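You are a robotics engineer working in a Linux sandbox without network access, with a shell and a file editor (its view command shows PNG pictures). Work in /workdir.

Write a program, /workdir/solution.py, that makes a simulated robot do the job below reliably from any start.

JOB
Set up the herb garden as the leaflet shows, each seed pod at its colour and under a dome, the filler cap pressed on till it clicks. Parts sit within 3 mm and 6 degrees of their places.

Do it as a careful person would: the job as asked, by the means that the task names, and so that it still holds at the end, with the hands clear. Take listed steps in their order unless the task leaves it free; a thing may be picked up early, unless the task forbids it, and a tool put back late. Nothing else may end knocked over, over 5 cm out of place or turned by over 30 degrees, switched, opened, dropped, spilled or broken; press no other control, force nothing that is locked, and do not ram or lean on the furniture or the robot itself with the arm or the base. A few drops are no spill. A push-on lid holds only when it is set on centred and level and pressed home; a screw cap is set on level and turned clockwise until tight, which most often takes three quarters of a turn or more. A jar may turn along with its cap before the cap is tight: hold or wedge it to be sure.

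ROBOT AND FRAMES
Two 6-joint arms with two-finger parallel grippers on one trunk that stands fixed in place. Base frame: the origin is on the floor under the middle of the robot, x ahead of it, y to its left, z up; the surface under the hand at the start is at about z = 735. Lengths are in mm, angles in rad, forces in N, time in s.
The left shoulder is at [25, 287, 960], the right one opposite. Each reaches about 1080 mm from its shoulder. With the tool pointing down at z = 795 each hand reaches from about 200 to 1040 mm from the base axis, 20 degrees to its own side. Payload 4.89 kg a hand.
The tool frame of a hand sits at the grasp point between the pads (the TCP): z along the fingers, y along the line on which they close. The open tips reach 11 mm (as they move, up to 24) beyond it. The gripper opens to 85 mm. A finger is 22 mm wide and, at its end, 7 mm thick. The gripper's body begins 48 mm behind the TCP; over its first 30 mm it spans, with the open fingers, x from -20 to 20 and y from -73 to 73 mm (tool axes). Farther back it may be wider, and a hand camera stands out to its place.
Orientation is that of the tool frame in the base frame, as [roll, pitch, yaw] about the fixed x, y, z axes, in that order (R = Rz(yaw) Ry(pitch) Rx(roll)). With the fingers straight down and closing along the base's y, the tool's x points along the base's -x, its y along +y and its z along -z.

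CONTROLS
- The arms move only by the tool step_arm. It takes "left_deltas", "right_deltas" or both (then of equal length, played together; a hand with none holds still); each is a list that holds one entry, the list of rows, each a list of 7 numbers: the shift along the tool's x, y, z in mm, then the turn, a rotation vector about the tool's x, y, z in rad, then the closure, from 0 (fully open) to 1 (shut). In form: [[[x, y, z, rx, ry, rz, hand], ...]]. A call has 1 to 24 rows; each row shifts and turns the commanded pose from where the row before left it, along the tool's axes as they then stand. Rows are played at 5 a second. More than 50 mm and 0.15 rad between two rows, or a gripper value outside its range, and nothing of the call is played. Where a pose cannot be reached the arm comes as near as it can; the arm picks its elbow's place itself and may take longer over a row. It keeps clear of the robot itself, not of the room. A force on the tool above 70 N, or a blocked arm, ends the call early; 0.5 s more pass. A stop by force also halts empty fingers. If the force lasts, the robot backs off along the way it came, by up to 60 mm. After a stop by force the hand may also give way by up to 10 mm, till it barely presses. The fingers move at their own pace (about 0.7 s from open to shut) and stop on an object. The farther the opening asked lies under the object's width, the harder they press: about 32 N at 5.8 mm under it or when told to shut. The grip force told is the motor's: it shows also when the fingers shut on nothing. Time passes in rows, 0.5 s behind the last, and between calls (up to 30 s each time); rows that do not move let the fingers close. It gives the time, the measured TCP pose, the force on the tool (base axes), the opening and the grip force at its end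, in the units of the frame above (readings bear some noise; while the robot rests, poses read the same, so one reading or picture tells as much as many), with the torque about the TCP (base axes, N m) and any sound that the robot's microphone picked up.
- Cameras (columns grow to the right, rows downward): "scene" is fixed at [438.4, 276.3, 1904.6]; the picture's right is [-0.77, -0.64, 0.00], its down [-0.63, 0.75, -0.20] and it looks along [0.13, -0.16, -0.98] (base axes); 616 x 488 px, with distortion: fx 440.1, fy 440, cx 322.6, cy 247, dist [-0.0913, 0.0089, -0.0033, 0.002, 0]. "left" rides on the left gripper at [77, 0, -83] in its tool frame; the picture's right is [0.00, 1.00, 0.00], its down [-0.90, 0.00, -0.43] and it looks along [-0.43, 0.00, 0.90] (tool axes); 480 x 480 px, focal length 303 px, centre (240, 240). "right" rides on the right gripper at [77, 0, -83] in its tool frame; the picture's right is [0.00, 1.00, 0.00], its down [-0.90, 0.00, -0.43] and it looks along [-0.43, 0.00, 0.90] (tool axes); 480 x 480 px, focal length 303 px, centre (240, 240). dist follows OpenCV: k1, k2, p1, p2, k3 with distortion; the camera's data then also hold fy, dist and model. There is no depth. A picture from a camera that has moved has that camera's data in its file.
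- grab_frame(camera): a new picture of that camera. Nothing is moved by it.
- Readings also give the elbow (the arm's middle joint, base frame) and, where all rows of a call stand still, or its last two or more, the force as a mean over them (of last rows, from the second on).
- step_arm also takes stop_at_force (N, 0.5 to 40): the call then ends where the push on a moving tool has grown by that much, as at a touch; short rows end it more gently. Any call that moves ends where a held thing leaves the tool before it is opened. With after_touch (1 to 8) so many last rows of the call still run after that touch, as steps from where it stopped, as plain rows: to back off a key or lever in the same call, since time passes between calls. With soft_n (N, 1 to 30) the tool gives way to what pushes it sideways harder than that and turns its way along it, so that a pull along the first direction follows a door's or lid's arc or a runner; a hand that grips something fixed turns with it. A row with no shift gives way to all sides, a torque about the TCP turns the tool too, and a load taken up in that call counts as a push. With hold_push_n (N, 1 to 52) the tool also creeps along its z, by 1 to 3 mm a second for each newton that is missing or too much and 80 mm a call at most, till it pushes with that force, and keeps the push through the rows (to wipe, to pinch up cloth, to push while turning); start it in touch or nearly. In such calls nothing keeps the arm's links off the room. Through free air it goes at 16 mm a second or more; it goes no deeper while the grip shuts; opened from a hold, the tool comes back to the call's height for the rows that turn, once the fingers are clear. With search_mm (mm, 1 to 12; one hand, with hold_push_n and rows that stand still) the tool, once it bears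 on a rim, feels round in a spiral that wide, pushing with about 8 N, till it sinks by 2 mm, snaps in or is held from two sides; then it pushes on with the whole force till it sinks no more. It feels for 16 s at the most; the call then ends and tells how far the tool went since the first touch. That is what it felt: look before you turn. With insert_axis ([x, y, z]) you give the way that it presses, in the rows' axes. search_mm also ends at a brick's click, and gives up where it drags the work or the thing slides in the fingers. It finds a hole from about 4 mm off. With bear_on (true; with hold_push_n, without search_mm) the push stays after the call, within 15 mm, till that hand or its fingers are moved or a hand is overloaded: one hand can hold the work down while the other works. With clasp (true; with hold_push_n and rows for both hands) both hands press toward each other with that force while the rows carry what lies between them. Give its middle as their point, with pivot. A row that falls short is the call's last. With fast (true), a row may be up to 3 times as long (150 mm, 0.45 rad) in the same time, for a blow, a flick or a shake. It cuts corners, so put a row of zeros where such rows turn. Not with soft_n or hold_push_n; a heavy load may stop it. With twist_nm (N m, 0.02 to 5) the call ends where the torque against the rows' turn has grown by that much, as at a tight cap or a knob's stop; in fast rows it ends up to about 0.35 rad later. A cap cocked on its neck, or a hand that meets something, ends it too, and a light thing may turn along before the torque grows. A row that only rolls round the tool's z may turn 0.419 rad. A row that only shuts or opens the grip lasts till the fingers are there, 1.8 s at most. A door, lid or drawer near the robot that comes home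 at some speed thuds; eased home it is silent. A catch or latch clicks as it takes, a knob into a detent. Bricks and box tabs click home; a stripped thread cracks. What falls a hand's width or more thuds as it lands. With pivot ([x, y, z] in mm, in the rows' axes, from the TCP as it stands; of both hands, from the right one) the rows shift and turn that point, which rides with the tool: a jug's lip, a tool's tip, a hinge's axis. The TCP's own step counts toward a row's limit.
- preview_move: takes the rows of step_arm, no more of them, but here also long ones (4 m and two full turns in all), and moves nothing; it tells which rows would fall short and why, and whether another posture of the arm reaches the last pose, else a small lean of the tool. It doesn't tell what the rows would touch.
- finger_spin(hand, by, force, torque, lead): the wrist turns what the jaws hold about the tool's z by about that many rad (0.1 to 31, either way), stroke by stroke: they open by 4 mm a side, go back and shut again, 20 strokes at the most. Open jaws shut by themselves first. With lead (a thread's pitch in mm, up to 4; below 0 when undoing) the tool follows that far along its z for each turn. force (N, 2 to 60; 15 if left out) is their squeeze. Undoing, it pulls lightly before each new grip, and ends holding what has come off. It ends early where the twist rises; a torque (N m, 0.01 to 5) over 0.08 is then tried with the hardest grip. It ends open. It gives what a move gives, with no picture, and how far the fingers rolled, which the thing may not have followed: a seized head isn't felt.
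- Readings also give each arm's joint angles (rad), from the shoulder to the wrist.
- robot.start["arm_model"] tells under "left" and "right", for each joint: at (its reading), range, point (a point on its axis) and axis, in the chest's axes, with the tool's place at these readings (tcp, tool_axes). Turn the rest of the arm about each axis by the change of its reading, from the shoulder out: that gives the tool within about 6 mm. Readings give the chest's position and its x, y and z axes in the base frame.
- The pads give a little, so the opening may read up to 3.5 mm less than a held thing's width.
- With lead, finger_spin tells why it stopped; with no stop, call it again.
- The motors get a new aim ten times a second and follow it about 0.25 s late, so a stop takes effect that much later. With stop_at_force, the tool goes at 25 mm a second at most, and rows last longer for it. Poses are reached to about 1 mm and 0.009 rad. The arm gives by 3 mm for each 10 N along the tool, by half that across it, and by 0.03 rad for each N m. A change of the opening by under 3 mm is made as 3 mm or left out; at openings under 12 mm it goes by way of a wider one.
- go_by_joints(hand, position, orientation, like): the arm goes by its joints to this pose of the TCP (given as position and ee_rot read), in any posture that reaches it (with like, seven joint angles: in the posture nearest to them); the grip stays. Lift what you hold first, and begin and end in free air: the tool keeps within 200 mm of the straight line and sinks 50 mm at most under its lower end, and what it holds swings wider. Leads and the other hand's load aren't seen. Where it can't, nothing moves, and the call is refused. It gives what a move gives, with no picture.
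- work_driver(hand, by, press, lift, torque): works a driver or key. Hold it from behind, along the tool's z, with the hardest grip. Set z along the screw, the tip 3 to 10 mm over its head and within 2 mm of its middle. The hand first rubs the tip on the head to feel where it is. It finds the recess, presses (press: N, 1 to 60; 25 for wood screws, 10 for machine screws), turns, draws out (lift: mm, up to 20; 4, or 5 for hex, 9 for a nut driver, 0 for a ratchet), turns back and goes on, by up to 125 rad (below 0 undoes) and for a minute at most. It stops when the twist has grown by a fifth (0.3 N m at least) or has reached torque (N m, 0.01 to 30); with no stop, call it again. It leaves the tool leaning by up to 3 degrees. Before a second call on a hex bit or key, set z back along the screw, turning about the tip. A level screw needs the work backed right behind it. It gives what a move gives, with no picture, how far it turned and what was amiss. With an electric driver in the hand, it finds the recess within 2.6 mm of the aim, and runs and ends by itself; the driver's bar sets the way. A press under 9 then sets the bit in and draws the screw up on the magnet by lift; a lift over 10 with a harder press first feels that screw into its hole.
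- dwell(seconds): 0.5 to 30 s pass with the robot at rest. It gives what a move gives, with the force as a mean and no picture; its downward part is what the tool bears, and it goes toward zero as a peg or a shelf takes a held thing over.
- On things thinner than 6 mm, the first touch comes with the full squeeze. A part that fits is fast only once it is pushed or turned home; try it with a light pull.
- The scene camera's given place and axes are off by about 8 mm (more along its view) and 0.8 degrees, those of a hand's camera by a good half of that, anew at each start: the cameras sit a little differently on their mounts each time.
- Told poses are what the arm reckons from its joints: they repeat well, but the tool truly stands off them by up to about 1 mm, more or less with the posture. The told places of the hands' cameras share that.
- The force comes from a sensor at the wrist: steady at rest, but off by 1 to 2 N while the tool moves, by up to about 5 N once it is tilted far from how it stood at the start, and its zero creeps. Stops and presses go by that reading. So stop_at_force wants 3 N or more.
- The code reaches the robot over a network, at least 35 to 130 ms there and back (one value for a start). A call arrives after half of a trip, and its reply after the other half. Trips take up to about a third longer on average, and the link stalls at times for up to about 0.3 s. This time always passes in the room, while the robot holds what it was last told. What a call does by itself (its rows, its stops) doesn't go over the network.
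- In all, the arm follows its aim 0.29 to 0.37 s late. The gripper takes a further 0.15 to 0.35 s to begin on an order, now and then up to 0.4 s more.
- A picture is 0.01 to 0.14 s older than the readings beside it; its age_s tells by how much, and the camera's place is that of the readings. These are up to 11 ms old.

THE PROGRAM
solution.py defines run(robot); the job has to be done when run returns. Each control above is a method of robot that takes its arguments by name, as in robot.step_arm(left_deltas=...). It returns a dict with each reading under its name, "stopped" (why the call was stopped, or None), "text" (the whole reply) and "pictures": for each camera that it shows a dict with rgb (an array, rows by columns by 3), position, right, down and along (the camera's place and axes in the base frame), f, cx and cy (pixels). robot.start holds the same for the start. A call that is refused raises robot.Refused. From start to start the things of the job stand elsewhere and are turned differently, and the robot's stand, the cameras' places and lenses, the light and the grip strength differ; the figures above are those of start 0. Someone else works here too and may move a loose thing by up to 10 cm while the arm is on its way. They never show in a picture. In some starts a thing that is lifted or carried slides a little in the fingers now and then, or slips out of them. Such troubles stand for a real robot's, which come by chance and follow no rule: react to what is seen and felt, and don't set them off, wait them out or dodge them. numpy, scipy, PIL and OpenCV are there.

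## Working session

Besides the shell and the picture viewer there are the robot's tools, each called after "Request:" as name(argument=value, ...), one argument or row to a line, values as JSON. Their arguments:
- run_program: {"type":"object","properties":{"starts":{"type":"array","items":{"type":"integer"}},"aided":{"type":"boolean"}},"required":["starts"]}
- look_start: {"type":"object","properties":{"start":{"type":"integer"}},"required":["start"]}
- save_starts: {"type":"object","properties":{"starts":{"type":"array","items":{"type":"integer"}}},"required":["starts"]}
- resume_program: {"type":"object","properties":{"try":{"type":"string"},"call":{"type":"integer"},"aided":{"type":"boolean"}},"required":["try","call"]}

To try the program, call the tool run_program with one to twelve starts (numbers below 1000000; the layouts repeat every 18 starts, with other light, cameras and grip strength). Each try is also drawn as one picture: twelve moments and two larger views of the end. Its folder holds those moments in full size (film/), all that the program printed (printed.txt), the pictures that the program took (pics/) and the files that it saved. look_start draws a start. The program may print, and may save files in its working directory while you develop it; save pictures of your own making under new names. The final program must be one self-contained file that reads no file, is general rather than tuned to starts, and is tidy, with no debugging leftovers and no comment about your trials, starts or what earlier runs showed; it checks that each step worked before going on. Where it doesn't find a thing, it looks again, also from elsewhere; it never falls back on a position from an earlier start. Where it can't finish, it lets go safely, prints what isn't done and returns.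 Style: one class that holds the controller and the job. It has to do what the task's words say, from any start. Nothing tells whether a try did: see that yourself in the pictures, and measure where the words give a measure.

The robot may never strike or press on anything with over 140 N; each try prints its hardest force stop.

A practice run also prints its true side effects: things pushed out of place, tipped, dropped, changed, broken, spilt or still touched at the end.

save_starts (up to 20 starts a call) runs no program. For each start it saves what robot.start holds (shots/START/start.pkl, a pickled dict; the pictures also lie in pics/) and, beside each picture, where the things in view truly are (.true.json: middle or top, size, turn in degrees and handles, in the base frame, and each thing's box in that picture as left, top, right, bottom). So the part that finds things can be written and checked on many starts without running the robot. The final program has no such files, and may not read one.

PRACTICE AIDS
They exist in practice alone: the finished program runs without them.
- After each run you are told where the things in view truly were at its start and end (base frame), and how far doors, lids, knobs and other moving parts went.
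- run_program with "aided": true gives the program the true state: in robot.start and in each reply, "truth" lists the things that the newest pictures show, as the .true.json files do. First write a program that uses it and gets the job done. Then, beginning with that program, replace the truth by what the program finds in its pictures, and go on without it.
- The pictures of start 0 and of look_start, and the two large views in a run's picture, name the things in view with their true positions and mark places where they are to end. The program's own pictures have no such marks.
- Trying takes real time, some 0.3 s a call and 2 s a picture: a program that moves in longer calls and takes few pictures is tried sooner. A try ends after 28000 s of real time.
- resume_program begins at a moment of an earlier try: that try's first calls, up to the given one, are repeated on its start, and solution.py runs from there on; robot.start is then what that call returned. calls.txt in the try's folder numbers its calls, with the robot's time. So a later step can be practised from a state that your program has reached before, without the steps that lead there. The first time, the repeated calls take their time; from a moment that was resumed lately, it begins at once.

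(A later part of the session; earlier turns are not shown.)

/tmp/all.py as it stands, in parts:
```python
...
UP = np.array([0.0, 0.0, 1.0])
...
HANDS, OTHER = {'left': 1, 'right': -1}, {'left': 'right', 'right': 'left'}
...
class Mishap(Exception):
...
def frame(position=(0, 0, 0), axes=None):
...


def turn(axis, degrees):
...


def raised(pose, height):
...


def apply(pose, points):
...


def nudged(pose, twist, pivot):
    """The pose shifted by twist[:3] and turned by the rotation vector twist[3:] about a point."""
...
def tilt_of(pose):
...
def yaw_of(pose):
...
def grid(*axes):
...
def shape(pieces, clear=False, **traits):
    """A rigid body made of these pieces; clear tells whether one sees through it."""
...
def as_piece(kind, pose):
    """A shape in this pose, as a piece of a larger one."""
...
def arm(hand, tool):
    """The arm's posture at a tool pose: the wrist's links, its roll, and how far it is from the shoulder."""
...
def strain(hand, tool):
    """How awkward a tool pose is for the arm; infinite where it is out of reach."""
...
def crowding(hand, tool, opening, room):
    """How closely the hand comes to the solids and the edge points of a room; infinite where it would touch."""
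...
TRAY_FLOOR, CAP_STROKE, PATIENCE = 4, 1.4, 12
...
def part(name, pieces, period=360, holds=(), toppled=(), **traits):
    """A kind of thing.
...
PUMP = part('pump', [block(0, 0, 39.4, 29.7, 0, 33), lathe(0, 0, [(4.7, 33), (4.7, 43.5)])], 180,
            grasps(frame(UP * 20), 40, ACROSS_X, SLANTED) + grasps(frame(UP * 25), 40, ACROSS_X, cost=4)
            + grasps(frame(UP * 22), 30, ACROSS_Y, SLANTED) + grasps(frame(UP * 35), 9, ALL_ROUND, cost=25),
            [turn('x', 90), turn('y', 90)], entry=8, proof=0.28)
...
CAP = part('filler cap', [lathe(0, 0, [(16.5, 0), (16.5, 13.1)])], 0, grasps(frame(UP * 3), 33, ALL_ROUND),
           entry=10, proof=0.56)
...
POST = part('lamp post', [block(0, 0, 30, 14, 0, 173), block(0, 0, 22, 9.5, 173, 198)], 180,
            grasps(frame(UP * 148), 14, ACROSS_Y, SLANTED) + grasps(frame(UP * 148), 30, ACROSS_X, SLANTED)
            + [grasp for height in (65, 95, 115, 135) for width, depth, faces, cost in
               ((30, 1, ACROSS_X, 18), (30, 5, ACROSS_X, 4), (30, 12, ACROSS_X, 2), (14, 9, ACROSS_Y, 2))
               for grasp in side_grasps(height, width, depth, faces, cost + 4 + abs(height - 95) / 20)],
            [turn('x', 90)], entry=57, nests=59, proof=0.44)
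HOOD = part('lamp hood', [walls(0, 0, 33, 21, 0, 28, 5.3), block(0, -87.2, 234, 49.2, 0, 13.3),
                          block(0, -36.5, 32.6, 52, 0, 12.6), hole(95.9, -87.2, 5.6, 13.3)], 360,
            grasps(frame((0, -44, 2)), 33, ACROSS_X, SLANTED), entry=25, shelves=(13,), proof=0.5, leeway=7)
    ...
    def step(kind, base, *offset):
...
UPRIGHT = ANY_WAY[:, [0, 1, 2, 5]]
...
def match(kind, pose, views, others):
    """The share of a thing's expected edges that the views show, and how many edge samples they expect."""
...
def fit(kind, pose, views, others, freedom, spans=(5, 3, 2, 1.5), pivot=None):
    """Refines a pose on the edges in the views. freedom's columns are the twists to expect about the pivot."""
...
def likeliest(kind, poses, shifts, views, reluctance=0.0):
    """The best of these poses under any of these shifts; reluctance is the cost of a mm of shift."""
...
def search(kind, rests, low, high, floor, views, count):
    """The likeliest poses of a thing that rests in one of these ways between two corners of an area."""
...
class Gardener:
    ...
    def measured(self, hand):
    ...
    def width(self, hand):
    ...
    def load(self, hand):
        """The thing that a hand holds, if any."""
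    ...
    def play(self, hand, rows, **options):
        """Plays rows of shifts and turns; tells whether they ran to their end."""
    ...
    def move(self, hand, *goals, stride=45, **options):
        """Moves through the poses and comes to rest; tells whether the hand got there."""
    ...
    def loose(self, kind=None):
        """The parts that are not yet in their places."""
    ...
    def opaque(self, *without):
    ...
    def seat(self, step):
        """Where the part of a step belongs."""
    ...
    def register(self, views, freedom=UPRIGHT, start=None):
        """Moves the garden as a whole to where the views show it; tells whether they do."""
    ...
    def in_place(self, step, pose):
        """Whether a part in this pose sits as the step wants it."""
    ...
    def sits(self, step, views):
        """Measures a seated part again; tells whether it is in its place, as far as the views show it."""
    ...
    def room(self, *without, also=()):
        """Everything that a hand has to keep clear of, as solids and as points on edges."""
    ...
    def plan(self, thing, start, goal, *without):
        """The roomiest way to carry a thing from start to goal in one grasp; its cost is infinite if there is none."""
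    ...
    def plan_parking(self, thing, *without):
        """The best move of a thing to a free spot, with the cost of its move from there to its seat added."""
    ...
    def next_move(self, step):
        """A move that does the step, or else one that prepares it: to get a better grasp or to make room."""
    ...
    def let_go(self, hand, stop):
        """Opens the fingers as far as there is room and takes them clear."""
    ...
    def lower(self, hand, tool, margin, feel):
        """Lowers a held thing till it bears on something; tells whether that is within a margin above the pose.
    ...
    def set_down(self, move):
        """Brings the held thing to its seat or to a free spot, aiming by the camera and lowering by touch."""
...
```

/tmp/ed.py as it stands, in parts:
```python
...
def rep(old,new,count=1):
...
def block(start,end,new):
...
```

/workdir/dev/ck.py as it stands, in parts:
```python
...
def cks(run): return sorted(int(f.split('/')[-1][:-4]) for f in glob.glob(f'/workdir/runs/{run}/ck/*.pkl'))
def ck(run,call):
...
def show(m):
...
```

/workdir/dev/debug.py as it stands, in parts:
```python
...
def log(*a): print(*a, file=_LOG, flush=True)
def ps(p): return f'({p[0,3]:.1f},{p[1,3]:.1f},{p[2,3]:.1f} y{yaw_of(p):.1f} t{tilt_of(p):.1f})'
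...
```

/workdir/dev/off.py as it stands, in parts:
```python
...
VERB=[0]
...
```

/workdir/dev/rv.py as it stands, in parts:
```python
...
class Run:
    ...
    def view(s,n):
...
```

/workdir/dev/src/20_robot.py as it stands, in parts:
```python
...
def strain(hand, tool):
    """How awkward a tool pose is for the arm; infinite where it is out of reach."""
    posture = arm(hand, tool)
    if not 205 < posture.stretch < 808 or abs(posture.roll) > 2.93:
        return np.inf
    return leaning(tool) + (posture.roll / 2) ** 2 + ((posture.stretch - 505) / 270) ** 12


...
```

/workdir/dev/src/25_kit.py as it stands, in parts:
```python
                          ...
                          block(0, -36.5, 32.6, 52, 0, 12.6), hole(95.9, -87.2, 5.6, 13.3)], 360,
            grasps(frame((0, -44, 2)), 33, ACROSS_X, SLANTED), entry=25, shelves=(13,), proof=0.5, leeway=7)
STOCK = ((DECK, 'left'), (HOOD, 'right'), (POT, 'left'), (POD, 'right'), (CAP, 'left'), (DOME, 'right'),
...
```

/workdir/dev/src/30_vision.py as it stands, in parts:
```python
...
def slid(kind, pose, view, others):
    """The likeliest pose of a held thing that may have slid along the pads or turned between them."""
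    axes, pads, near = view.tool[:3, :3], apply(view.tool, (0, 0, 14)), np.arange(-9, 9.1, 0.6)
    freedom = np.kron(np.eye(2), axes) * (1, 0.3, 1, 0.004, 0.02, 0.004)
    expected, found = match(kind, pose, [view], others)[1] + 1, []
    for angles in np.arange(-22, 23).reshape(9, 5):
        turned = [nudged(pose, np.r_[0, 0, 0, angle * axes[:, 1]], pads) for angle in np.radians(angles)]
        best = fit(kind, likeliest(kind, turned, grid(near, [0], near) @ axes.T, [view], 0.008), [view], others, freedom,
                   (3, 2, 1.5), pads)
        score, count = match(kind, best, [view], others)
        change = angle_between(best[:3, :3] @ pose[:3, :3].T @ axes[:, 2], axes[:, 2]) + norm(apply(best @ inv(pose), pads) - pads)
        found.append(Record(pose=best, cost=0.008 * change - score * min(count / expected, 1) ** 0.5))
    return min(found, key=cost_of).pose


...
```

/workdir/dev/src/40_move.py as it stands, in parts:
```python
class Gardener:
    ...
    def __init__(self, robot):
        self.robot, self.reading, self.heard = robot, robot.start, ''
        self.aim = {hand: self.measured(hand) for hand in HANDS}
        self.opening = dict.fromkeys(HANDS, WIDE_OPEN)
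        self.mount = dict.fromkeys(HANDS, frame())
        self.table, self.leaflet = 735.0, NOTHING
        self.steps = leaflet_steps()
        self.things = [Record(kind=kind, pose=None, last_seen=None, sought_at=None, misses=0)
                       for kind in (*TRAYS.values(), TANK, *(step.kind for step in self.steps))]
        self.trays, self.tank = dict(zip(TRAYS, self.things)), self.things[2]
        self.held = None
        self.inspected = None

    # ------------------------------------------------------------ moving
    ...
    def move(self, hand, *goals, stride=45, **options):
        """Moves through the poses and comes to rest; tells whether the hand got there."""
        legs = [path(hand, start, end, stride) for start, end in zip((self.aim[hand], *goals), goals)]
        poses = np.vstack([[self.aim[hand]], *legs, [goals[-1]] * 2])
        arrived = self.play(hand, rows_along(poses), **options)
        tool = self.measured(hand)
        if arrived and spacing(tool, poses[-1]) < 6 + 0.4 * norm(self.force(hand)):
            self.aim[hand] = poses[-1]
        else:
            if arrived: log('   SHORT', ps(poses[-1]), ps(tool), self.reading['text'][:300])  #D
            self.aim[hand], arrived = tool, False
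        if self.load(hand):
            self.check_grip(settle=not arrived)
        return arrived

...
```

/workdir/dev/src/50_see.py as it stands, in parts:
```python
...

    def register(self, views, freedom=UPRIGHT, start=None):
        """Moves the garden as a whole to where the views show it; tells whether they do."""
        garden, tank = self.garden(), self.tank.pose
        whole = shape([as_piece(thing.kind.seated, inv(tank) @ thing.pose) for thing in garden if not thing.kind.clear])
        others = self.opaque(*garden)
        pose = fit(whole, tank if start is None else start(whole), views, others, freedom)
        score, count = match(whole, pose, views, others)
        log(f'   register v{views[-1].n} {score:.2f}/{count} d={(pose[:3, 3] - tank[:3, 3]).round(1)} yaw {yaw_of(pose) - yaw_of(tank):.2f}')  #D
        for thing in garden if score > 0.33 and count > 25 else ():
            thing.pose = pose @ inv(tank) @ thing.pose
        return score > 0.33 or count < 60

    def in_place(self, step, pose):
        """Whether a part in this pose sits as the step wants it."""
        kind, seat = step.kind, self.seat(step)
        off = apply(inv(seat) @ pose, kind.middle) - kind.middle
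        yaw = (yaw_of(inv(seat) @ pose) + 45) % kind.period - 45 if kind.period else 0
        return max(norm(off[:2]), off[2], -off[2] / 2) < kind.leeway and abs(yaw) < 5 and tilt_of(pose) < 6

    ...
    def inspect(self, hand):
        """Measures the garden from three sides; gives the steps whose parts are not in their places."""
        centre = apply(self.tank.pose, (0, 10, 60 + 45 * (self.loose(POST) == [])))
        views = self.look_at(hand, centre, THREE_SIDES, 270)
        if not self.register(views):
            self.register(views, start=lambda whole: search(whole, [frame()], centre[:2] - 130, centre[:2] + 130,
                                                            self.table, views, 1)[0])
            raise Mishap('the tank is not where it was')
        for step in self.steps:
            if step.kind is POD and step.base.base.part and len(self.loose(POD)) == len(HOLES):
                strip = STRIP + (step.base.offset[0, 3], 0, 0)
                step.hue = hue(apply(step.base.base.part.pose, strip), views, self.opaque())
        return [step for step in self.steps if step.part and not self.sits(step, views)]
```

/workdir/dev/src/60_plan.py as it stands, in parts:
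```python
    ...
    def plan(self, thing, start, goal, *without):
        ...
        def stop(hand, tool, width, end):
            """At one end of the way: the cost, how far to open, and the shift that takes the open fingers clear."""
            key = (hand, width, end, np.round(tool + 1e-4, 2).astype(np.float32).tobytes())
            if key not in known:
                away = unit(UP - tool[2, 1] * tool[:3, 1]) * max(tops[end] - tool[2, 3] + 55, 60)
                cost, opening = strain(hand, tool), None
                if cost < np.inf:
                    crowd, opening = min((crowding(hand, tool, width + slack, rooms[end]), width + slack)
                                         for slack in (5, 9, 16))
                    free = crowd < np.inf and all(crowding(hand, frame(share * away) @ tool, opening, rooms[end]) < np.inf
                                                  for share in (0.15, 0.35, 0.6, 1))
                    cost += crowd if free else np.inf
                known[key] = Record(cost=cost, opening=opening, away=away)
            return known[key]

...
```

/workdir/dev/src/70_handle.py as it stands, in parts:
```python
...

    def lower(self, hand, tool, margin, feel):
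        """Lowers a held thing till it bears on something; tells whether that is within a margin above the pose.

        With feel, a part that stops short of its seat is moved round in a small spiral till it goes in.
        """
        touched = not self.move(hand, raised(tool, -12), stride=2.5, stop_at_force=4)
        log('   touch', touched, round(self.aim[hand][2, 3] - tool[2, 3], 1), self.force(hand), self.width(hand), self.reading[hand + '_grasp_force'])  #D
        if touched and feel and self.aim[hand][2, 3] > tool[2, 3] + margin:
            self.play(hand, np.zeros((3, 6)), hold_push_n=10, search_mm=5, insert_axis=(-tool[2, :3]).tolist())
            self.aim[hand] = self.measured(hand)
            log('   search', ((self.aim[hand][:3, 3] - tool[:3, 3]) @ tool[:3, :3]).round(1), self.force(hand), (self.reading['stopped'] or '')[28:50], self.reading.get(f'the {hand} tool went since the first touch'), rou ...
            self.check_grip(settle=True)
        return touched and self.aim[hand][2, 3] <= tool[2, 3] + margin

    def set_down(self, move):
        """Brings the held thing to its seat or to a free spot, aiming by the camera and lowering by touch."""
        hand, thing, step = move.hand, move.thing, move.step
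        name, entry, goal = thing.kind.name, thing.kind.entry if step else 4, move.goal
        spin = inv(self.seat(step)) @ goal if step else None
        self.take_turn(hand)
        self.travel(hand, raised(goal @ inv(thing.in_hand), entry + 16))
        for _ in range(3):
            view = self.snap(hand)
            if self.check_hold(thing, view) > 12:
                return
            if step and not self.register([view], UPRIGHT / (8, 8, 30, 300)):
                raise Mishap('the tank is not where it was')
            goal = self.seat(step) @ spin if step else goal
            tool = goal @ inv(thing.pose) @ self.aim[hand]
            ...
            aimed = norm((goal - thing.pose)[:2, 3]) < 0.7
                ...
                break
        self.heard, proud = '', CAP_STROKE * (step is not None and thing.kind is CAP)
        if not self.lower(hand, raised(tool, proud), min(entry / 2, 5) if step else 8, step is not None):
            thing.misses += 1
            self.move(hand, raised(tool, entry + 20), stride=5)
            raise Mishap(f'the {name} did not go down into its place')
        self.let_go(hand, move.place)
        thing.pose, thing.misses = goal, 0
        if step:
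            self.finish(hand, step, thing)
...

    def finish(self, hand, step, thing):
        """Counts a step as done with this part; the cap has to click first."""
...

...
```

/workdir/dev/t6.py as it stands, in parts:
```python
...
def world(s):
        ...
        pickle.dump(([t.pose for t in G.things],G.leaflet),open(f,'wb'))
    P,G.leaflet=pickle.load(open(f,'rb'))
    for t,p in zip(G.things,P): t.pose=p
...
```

```bash
cd /workdir/runs; for r in 011_start{0,2,8,10} 010*; do echo "# $r"; grep -e 'sits.*lamp' -e 'sits.*pump.*x3' -e 'sits.*deck.*x3' $r/log.txt | grep -v '0.00/0' | awk '!/deck/ || !d++' | sed -e 's/  */ /g' | cut -c1-100; done
```

```text
# 011_start0
 sits#7 pump 0 v31x3 0.54/279 d=[ 0.4 0.6 -1.2] y0.6 t0.0 
 sits#13 pump 0 v39x3 0.00/1 d=[0.4 0.6 0. ] y0.6 t0.0 BAD
 sits#14 deck 1 v39x3 0.76/1166 d=[ 0.1 -0.1 -0.1] y-0.0 t0.0 
 sits#21 pump 0 v48x3 0.00/2 d=[0.4 0.6 0. ] y0.6 t0.0 BAD
 sits#118 pump 0 v130x3 0.00/1 d=[0.4 0.6 0. ] y0.6 t0.0 BAD
 sits#140 lamp post 18 v135x1 0.52/103 d=[-0.3 -0.9 0. ] y-1.7 t0.0 
 sits#159 lamp post 18 v138x3 0.60/311 d=[-0.6 1.6 -1. ] y0.8 t0.2 
 sits#166 lamp hood 19 v150x1 0.63/268 d=[-0.6 -2.1 0. ] y-0.9 t0.2 
 sits#185 lamp post 18 v153x3 0.72/59 d=[-0. 0.9 -1.4] y0.2 t2.5 
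 sits#186 lamp hood 19 v153x3 0.67/700 d=[-0.4 -1.8 0. ] y-1.0 t1.4 
# 011_start2
 sits#5 pump 0 v24x3 0.53/383 d=[ 0.3 0.3 -0.4] y0.3 t0.0 
 sits#12 deck 1 v32x3 0.65/1210 d=[-0.1 -0.4 2.5] y-0.3 t0.0 
 sits#139 lamp post 18 v134x1 0.62/108 d=[-1. 0.1 0. ] y0.7 t0.0 
 sits#158 lamp post 18 v137x3 0.66/247 d=[-0.6 -0.4 0.7] y-0.8 t0.1 
 sits#164 lamp hood 19 v143x1 0.53/258 d=[ 0.2 -1.4 -0. ] y0.1 t0.1 
 sits#183 lamp post 18 v146x3 0.71/64 d=[-2.1 0.4 -0.9] y-0.3 t0.9 
 sits#184 lamp hood 19 v146x3 0.63/608 d=[ 0.8 -0.6 0.2] y0.1 t1.5 
# 011_start8
 sits#4 pump 0 v23x3 0.43/365 d=[ 0.4 -0.4 -1.1] y1.5 t0.0 
 sits#11 pump 0 v32x3 0.00/7 d=[ 0.4 -0.4 0. ] y1.5 t0.0 BAD
 sits#12 deck 1 v32x3 0.73/1284 d=[-0. 0.1 0.1] y-0.0 t0.0 
 sits#19 pump 0 v41x3 0.00/7 d=[ 0.4 -0.4 0. ] y1.5 t0.0 BAD
 sits#46 pump 0 v68x3 0.00/5 d=[ 0.4 -0.4 0. ] y1.5 t0.0 BAD
 sits#76 pump 0 v93x3 0.00/5 d=[ 0.4 -0.4 0. ] y1.5 t0.0 BAD
 sits#114 pump 0 v121x3 0.00/7 d=[ 0.4 -0.4 0. ] y1.5 t0.0 BAD
 sits#137 lamp post 18 v127x1 0.64/111 d=[-0.5 0.7 0. ] y0.6 t0.0 
 sits#138 pump 0 v130x3 0.23/1 d=[ 0.5 -1.9 0.2] y1.9 t0.0 BAD
 sits#156 lamp post 18 v130x3 0.61/301 d=[-0.9 0.5 0.2] y-0.9 t0.3 
 sits#161 lamp hood 19 v135x1 0.48/251 d=[-0.3 -1.1 0. ] y-0.1 t0.3 
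 sits#162 pump 0 v138x3 0.24/3 d=[ 0.5 -1.8 0.2] y2.0 t0.0 BAD
 sits#180 lamp post 18 v138x3 0.61/101 d=[ 0.1 -1.1 2.6] y-1.8 t0.9 
 sits#181 lamp hood 19 v138x3 0.64/916 d=[ 1.8 -0.7 -1.3] y1.5 t1.7 
# 011_start10
 sits#6 pump 0 v25x3 0.54/353 d=[-0.4 0.3 -0.3] y0.0 t0.0 
 sits#12 pump 0 v33x3 0.00/6 d=[-0.4 0.3 0. ] y0.0 t0.0 BAD
 sits#13 deck 1 v33x3 0.77/1285 d=[-0. -0. 0.1] y-0.0 t0.0 
 sits#20 pump 0 v42x3 0.00/6 d=[-0.4 0.3 0. ] y0.0 t0.0 BAD
 sits#48 pump 0 v75x3 0.00/8 d=[-0.4 0.3 0. ] y0.0 t0.0 BAD
 sits#80 pump 0 v102x3 0.00/6 d=[-0.4 0.3 0. ] y0.0 t0.0 BAD
 sits#116 pump 0 v128x3 0.00/8 d=[-0.4 0.3 0. ] y0.0 t0.0 BAD
 sits#139 lamp post 18 v134x1 0.46/88 d=[ 0.1 -0.3 -0. ] y-3.9 t0.0 
 sits#158 lamp post 18 v137x3 0.60/283 d=[-0.1 0.6 0.6] y0.1 t0.1 
 sits#162 lamp hood 19 v141x1 0.61/232 d=[-0.2 -1.6 -0. ] y-0.4 t0.1 
 sits#181 lamp post 18 v144x3 0.61/77 d=[-1.4 0.7 -0.3] y0.2 t0.5 
 sits#182 lamp hood 19 v144x3 0.54/840 d=[ 1.3 -0.7 -0.7] y-0.2 t1.6 
# 010_start1
 sits#5 pump 0 v24x3 0.48/345 d=[ 0.5 -0.2 0.9] y0.1 t0.0 
 sits#11 deck 1 v31x3 0.72/1473 d=[ 0.1 -0. -0. ] y-0.0 t0.2 
 sits#44 pump 0 v66x3 0.00/6 d=[ 0.5 -0.2 0.9] y0.1 t0.0 BAD
 sits#57 pump 0 v79x3 0.00/5 d=[ 0.5 -0.2 0.9] y0.1 t0.0 BAD
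 sits#70 pump 0 v92x3 0.00/4 d=[ 0.5 -0.2 0.9] y0.1 t0.0 BAD
 sits#109 pump 0 v136x3 0.00/5 d=[ 0.5 -0.2 0.9] y0.1 t0.0 BAD
 sits#186 pump 0 v185x3 0.00/5 d=[ 0.5 -0.2 0.9] y0.1 t0.0 BAD
 sits#202 pump 0 v188x3 0.00/6 d=[ 0.5 -0.2 0.9] y0.1 t0.0 BAD
 sits#218 pump 0 v191x3 0.00/6 d=[ 0.5 -0.2 0.9] y0.1 t0.0 BAD
 sits#233 pump 0 v194x3 0.00/6 d=[ 0.5 -0.2 0.9] y0.1 t0.0 BAD
 sits#248 pump 0 v197x3 0.00/6 d=[ 0.5 -0.2 0.9] y0.1 t0.0 BAD
 sits#263 pump 0 v200x3 0.00/5 d=[ 0.5 -0.2 0.9] y0.1 t0.0 BAD
 sits#277 pump 0 v203x3 0.00/4 d=[ 0.5 -0.2 0.9] y0.1 t0.0 BAD
 sits#291 pump 0 v206x3 0.00/4 d=[ 0.5 -0.2 0.9] y0.1 t0.0 BAD
 sits#305 pump 0 v209x3 0.00/3 d=[ 0.5 -0.2 0.9] y0.1 t0.0 BAD
 sits#319 pump 0 v212x3 0.00/3 d=[ 0.5 -0.2 0.9] y0.1 t0.0 BAD
 sits#333 pump 0 v215x3 0.00/3 d=[ 0.5 -0.2 0.9] y0.1 t0.0 BAD
# 010_start6
 sits#4 pump 0 v23x3 0.44/323 d=[ 0.6 0.2 -0.9] y-0.3 t0.0 
 sits#10 deck 1 v30x3 0.69/1623 d=[-0.1 0. 0.1] y0.0 t0.1 
```

```bash
cd /workdir/runs; ls 011_start8 011_start8/film; ls 011_start8/pics | tail -5; cat 011_start8/printed.txt | head; python -c "
import json;d=json.load(open('/workdir/shots/8/pics/000_scene.true.json'));print([ (t['name']) for t in d['things']]); print(d['things'][-1]); print(d.keys())"
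```

```text
011_start8:
calls.txt
ck
film
film.png
log.txt
meta.pkl
pics
printed.txt
solution.py
v

011_start8/film:
00_0s.png
01_28s.png
02_57s.png
03_135s.png
04_175s.png
05_219s.png
06_275s.png
07_342s.png
08_429s.png
09_602s.png
10_744s.png
11_900s.png
463_right.png
465_right.json
465_right.png
467_right.json
467_right.png
The herb garden is set up.
['herb garden tank', 'water pump', 'planting deck', 'net pot', 'basil seed pod', 'sprouting dome', 'net pot', 'chives seed pod', 'sprouting dome', 'net pot', 'dill seed pod', 'sprouting dome', 'net pot', 'mint seed pod', 'sprouting dome', 'net pot']
{'name': 'net pot', 'centre': [425.0, 339.0, 765.0], 'size': [38.0, 36.0, 52.0], 'yaw': -90.0, 'tilt': 0, 'foot_top_z': [739.0, 791.0], 'box': [226, 158, 244, 176]}
dict_keys(['time_s', 'things'])
```

```bash
cd /workdir/dev; cp -r src /tmp/src_v3; cat > a.py <<'E'
from ed import *
block("    def lower(self","    def set_down(", '''    def lower(self, hand, level, entry):
        """Lowers a held thing by touch; gives how far above a level the tool stopped, infinite if it met nothing.

        A part that has to go entry mm into its seat is pushed on for as long as that helps.
        If it stays on the rim, it is moved round in a small spiral.
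        """
        short, searched = np.inf, False
        for force in (4, 8, 8, 8, 8, 8, 8):
            start = self.aim[hand]
            if self.move(hand, raised(start, level - 16 - start[2, 3]), stride=2.5, stop_at_force=force):
                return np.inf
            gained, short = short - (self.aim[hand][2, 3] - level), self.aim[hand][2, 3] - level
            log('   touch', round(short, 1), (self.aim[hand] - start)[:2, 3].round(1), self.force(hand), self.width(hand), self.reading[hand + '_grasp_force'])  #D
            if short < 2.5 or not entry or gained < 1.5 and (searched or short < entry / 2):
                break
            if gained < 1.5:
                self.play(hand, np.zeros((3, 6)), hold_push_n=10, search_mm=4, insert_axis=(-start[2, :3]).tolist())
                log('   search', self.force(hand), (self.reading['stopped'] or '')[28:50], self.reading.get(f'the {hand} tool went since the first touch'))  #D
                self.aim[hand], short, searched = self.measured(hand), np.inf, True
        return short

''')
rep('''        self.heard, proud = '', CAP_STROKE * (step is not None and thing.kind is CAP)
        if not self.lower(hand, raised(tool, proud), min(entry / 2, 5) if step else 8, step is not None):
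''','''        self.heard, level = '', tool[2, 3] + CAP_STROKE * (thing.kind is CAP)
        if self.lower(hand, level, entry if step else 0) > (entry / 2 if step else 8):
''')
rep('''        self.let_go(hand, move.place)
        thing.pose, thing.misses = goal, 0
''','''        if step and thing.kind is HOOD:
            self.square_up(hand, step.base)
        self.let_go(hand, move.place)
        thing.pose, thing.misses = goal, 0
''')
rep('''    def finish(self, hand, step, thing):''','''    def square_up(self, hand, post):
        """Turns the held hood square to the tank; the post under it has some play in its socket."""
        angle = np.radians(yaw_of(inv(self.held.thing.pose) @ self.tank.pose))
        log('   square', np.degrees(angle))  #D
        self.move(hand, nudged(self.aim[hand], np.r_[0, 0, 0, angle * UP], self.held.thing.pose[:3, 3]))
        post.part.pose = self.seat(post)

    def finish(self, hand, step, thing):''')
# reach
rep('''    if not 205 < posture.stretch < 808 or abs(posture.roll) > 2.93:''','''    from_other_shoulder = norm(posture.joints[0, :2] - (60, -420 * HANDS[hand]))
    if not 205 < posture.stretch < 808 or abs(posture.roll) > 2.93 or from_other_shoulder < 330:''')
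rep('''        self.held = None
        self.inspected = None
''','''        self.out_of_reach = {hand: [] for hand in HANDS}
        self.held = None
        self.inspected = None
''')
rep('''            self.aim[hand], arrived = tool, False
''','''            if arrived and 'out of reach' in self.reading['text']:
                self.out_of_reach[hand].append(goals[-1])
            self.aim[hand], arrived = tool, False
''')
rep('''                cost, opening = strain(hand, tool), None
''','''                missed = any(norm((pose - tool)[:2, 3]) < 60 and norm((pose - tool)[:3, :3]) < 0.4
                             for pose in self.out_of_reach[hand])
                cost, opening = strain(hand, tool) + 200 * missed, None
''')
rep("np.arange(-9, 9.1, 0.6)","np.arange(-14, 14.1, 0.7)")
block("    def register(self","    def in_place(", '''    def register(self, views, reach):
        """Moves the garden as a whole to where the views show it, up to reach mm away; tells whether they do."""
        garden, tank = self.garden(), self.tank.pose
        whole = shape([as_piece(thing.kind.seated, inv(tank) @ thing.pose) for thing in garden if not thing.kind.clear],
                      period=360)
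        others, starts = self.opaque(*garden), [tank]
        if reach > 20:
            starts += search(whole, [frame()], tank[:2, 3] - reach, tank[:2, 3] + reach, self.table, views, 2)
        elif reach:
            near = np.linspace(-reach, reach, 29)
            starts.append(likeliest(whole, [tank @ turn('z', yaw) for yaw in range(-6, 7)], grid(near, near, [0]), views))
        fits = [fit(whole, start, views, others, UPRIGHT if reach else UPRIGHT / (8, 8, 30, 300)) for start in starts]
        (score, count), pose = max(((match(whole, pose, views, others), pose) for pose in fits), key=lambda pair: pair[0])
        log(f'   register v{views[-1].n} {score:.2f}/{count} d={(pose[:3, 3] - tank[:3, 3]).round(1)} yaw {yaw_of(pose) - yaw_of(tank):.2f}')  #D
        for thing in garden if score > 0.36 and count > 25 else ():
            thing.pose = pose @ inv(tank) @ thing.pose
        return score > 0.36 or count < 60

''')
rep("self.register([view], UPRIGHT / (8, 8, 30, 300))","self.register([view], 0)")
rep('''        if not self.register(views):
            self.register(views, start=lambda whole: search(whole, [frame()], centre[:2] - 130, centre[:2] + 130,
                                                            self.table, views, 1)[0])
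''','''        if not self.register(views, 18):
            self.register(views, 130)
''')
rep("and abs(yaw) < 5 and tilt_of(pose) < 6","and abs(yaw) < 5 and upright")
rep('''        return max(norm(off[:2]), off[2], -off[2] / 2)''','''        upright = tilt_of(pose) < (14 if kind.clear else 6)
        return max(norm(off[:2]), off[2], -off[2] / 2)''')
rep("proof=0.5, leeway=7","proof=0.5, leeway=5")
E
python a.py; cat > a.py <<'E'
from ck import *
VERB[0]=1; off.note_seat=lambda G,step,pose,score,count,fine,views: print(step.kind.name,round(score,2),count,(apply(inv(G.seat(step))@pose,step.kind.middle)-step.kind.middle).round(1),fine)
R=Run('011_start7'); c=R.meta[128]['call']; k=max(x for x in cks('011_start7') if x<c); G=ck('011_start7',k)
V=[R.view(n) for n in (128,129,130)]; t=time.time(); print(G.register(V,18),time.time()-t)
for s in G.steps:
    if s.part: G.sits(s,V)
G=ck('011_start7',k); t=time.time(); print(G.register(V,130),time.time()-t)
E
python a.py
```

```text
   register v130 0.64/3611 d=[ 0.6 -5.2  0.9] yaw -2.17
True 2.6434316635131836
pump 0.25 3 [ 0.4 -1.   0.2] False
deck 0.57 418 [-0.1 -0.1  1. ] True
filler cap 0.8 128 [0.2 0.  0.1] True
net pot 0.67 184 [ 0.3 -0.3 -1. ] True
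net pot 0.76 221 [ 0.2 -0.5  0.2] True
net pot 0.7 237 [0.3 0.6 0. ] True
net pot 0.72 228 [-0.2 -0.1 -0. ] True
net pot 0.77 226 [-0.8  0.1  0.1] True
seed pod 0.75 119 [-0.1  0.8 -0.5] True
seed pod 0.51 102 [ 0.2 -0.8 -1.5] True
seed pod 0.65 116 [-0.1 -1.3 -0.7] True
seed pod 0.55 109 [-0.5 -1.2 -1.7] True
seed pod 0.64 105 [-0.4 -1.2 -0.6] True
dome 0.51 172 [-0.7 -1.1  0.4] True
dome 0.58 150 [ 0.3 -1.7  0.8] True
dome 0.6 176 [-0.3 -1.7  1. ] True
dome 0.57 156 [ 1.  -1.7  0.6] True
dome 0.49 112 [ 1.  -1.5 -1.9] True
lamp post 0.63 388 [-0.7  1.   0.6] True
   register v130 0.64/3611 d=[ 0.6 -5.2  0.9] yaw -2.17
True 43.654799938201904
```

```bash
cd /workdir/dev; nproc; cat > a.py <<'E'
from ck import *
G=ck('011_start3',32); t=time.time(); print(show(G.next_move(G.steps[0])),time.time()-t)
E
python a.py; sed -i "s/    P,G.leaflet=pickle.load(open(f,'rb'))/    P,G.leaflet=pickle.load(open(f,'rb'))\n    for t,p in zip(G.things,P): t.last_seen=None if p is None else p[:3,3]/" t6.py; rm -f /tmp/w*.pkl; seq 0 12 | xargs -P 4 -n 1 python t7.py 2>&1 | grep -v '^[0-9]* [0-9]*s' | cut -c1-700
```

```text
2
no plan 10.67211389541626
== 1 9 4 5 3 3 3 3 3 7 6 6 6 6 7 2 1 1 2 2 4  19s
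== 2 3 4 2 10 3 3 3 5 7 6 6 7 6 6 6 2 4 2 3 [hood r c18 (9,9) w33 l24/24]  21s
== 0 7 5 12 3 3 3 3 3 7 6 6 6 6 6 1 3 2 2 [post l c33 (14,12) w30 l50/45] 5  20s
== 6 5 4 2 3 4 5 3 3 7 6 6 6 6 6 2 2 2 1 2 5  19s
== 5 [pump l c18 (11,3) w40 l24/24] 5 3 3 3 3 3 4 7 6 6 7 6 6 3 2 3 1 [post l c22 (11,11) w30 l44/45] 
  !! lamp hood FAIL
== 3 
  !! pump FAIL
4 5 3 5 3 9 [ pot l c41 (27,13) w38 l55/45] 7 6 6 6 6 6 3 2 6 4 2 6  50s
== 7 6 4 6 3 6 3 3 3 7 6 6 6 6 7 2 3 4 7 [post l c24 (13,11) w30 l49/45] 4  16s
== 8 12 4 7 7 3 3 5 3 7 6 6 6 6 6 4 3 1 1 2 5  18s
== 4 [pump PARK(470.0,140.0,735.0 y45.0 t0.0) l c19 (1,1) w30 l0/0] 3 [post PARK(450.0,139.0,742.0 y0.0 t90.0) l c50 (1,3) w30 l0/0] 4 2 3 3 3 3 [ pot PARK(750.0,114.4,746.9 y90.0 t80.0) l c42 (3,2) w52 l9/10] [ pot l c20 (11,9) w38 l44/36] 7 6 6 6 6 7 2 2 1 2 [post l c32 (14,11) w30 l45/45] 6  80s
== 9 3 4 5 3 3 3 3 3 7 6 6 6 6 5 1 2 1 1 [post l c45 (21,16) w30 l56/54] 6  24s
== 11 8 4 8 5 3 3 3 4 7 6 6 6 6 6 6 2 2 3 [post l c34 (15,11) w30 l51/45] 5  13s
== 10 [pump l c23 (14,5) w40 l24/24] 4 [ pot PARK(530.0,-100.0,735.0 y-15.0 t0.0) l c12 (1,1) w38 l0/0] 8 5 5 5 5 3 7 6 6 6 6 11 4 7 8 10 6 4  25s
== 12 3 [post PARK(550.0,139.0,742.0 y0.0 t90.0) l c49 (1,4) w30 l5/12] 4 5 3 3 3 3 3 7 6 6 6 6 6 2 2 2 2 [post l c32 (14,11) w30 l45/45] 8  14s
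```

```bash
cd /workdir/dev; cat > a.py <<'E'
from t6 import *
from ck import show
G=world(5); h=G.loose(HOOD)[0]; print(ps(h.pose),ps(G.tank.pose),G.leaflet.round(1))
seat=G.seat(G.steps[-1]); room=G.room(h,also=[h])
for g in HOOD.grasps:
    t=h.pose@g.pose; a=arm('right',t); c=min(crowding('right',t,g.width+s,room) for s in (5,9,16)); u=seat@g.pose; b=arm('right',u)
    print(ps(t),round(a.stretch),round(a.roll,2),round(c,1),'|',round(b.stretch),round(b.roll,2),round(crowding('right',u,49,room),1))
G=world(3); p=G.loose(PUMP)[0]; post=G.loose(POST)[0]; seat=G.seat(G.steps[0])
print(show(G.plan(p,p.pose,seat,post)),show(G.plan_parking(p,post)),show(G.plan_parking(post)),sep='\n')
E
python a.py; python - <<'E'
import json
for s in range(18):
    d=json.load(open(f'/workdir/shots/{s}/pics/000_scene.true.json'))['things']; print(s,[(t['name'][-4:],t['centre'][:2],t['yaw']) for t in d[:3]])
E
```

```text
(940.8,-279.5,739.2 y-88.8 t0.0) (795.6,33.2,735.9 y-89.4 t0.0) [[1099.4  -14.8  861.7  214.6    7.   147.3    0.     0.    -0.9    0.5    1.     0.    -0.     0.     0.5    0.9]]
(896.8,-280.4,764.3 y-178.8 t180.0) 739 -0.01 2.8 | 815 0.37 0.0
(900.0,-280.3,766.1 y-178.8 t168.0) 796 -0.01 3.0 | 866 0.34 0.0
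(893.7,-280.5,766.1 y-178.8 t168.0) 687 -0.02 3.0 | 766 0.39 0.0
(903.1,-280.3,766.8 y-178.8 t156.0) 854 -0.01 3.4 | 917 0.31 0.0
(890.6,-280.5,766.8 y-178.8 t156.0) 642 -0.02 inf | 720 0.39 0.0
(906.3,-280.2,766.4 y-178.8 t144.0) 911 -0.01 3.5 | 965 0.26 0.0
(887.4,-280.6,766.4 y-178.8 t144.0) 607 -0.01 inf | 681 0.37 0.0
(908.9,-280.2,765.3 y-178.8 t135.0) 952 -0.01 inf | 1000 0.22 0.0
(884.8,-280.7,765.3 y-178.8 t135.0) 591 -0.01 inf | 658 0.34 0.0
(896.8,-280.4,764.3 y1.2 t180.0) 739 3.13 2.8 | 815 -2.77 0.0
(893.7,-280.5,766.1 y1.2 t168.0) 687 3.13 3.0 | 766 -2.75 0.0
(900.0,-280.3,766.1 y1.2 t168.0) 796 3.13 3.0 | 866 -2.8 0.0
(890.6,-280.5,766.8 y1.2 t156.0) 642 3.13 3.5 | 720 -2.75 0.0
(903.1,-280.3,766.8 y1.2 t156.0) 854 3.13 3.4 | 917 -2.84 0.0
(887.4,-280.6,766.4 y1.2 t144.0) 607 3.13 5.0 | 681 -2.77 0.0
(906.3,-280.2,766.4 y1.2 t144.0) 911 3.13 3.6 | 965 -2.88 0.0
(884.8,-280.7,765.3 y1.2 t135.0) 591 3.13 inf | 658 -2.8 0.0
(908.9,-280.2,765.3 y1.2 t135.0) 952 3.13 inf | 1000 -2.92 0.0
no plan
no plan
no plan
0 [('tank', [660.0, 19.0], -10.0), ('pump', [624.0, 420.0], 112.0), ('deck', [787.0, 361.0], -84.0)]
1 [('tank', [699.0, -7.0], 173.0), ('pump', [637.0, 356.0], -4.0), ('deck', [849.0, 304.0], -91.0)]
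2 [('tank', [781.0, 80.0], -89.0), ('pump', [644.0, 387.0], -16.0), ('deck', [833.0, 377.0], -91.0)]
3 [('tank', [433.0, -10.0], -82.0), ('pump', [297.0, 339.0], -70.0), ('deck', [527.0, 306.0], -92.0)]
4 [('tank', [617.0, 36.0], -90.0), ('pump', [464.0, 372.0], 6.0), ('deck', [691.0, 366.0], -88.0)]
5 [('tank', [810.0, 34.0], -89.0), ('pump', [713.0, 394.0], 169.0), ('deck', [895.0, 358.0], -84.0)]
6 [('tank', [608.0, 44.0], -96.0), ('pump', [457.0, 339.0], 91.0), ('deck', [686.0, 357.0], -92.0)]
7 [('tank', [422.0, 5.0], 179.0), ('pump', [352.0, 308.0], -90.0), ('deck', [559.0, 310.0], -90.0)]
8 [('tank', [371.0, 142.0], -102.0), ('pump', [318.0, 467.0], 149.0), ('deck', [542.0, 445.0], -90.0)]
9 [('tank', [622.0, 46.0], -84.0), ('pump', [517.0, 337.0], -87.0), ('deck', [687.0, 369.0], -84.0)]
10 [('tank', [411.0, -22.0], -89.0), ('pump', [255.0, 325.0], -79.0), ('deck', [468.0, 283.0], -91.0)]
11 [('tank', [480.0, 140.0], -90.0), ('pump', [336.0, 472.0], -80.0), ('deck', [548.0, 437.0], -91.0)]
12 [('tank', [722.0, 37.0], -91.0), ('pump', [596.0, 329.0], -86.0), ('deck', [779.0, 355.0], -88.0)]
13 [('tank', [589.0, 36.0], -92.0), ('pump', [527.0, 377.0], -36.0), ('deck', [718.0, 335.0], -91.0)]
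14 [('tank', [461.0, 91.0], -94.0), ('pump', [367.0, 429.0], -116.0), ('deck', [558.0, 389.0], -94.0)]
15 [('tank', [435.0, -63.0], -81.0), ('pump', [303.0, 237.0], -77.0), ('deck', [536.0, 263.0], -89.0)]
16 [('tank', [415.0, 91.0], 101.0), ('pump', [383.0, 414.0], 13.0), ('deck', [554.0, 425.0], -82.0)]
17 [('tank', [715.0, 25.0], -88.0), ('pump', [546.0, 406.0], 77.0), ('deck', [774.0, 366.0], -90.0)]
```

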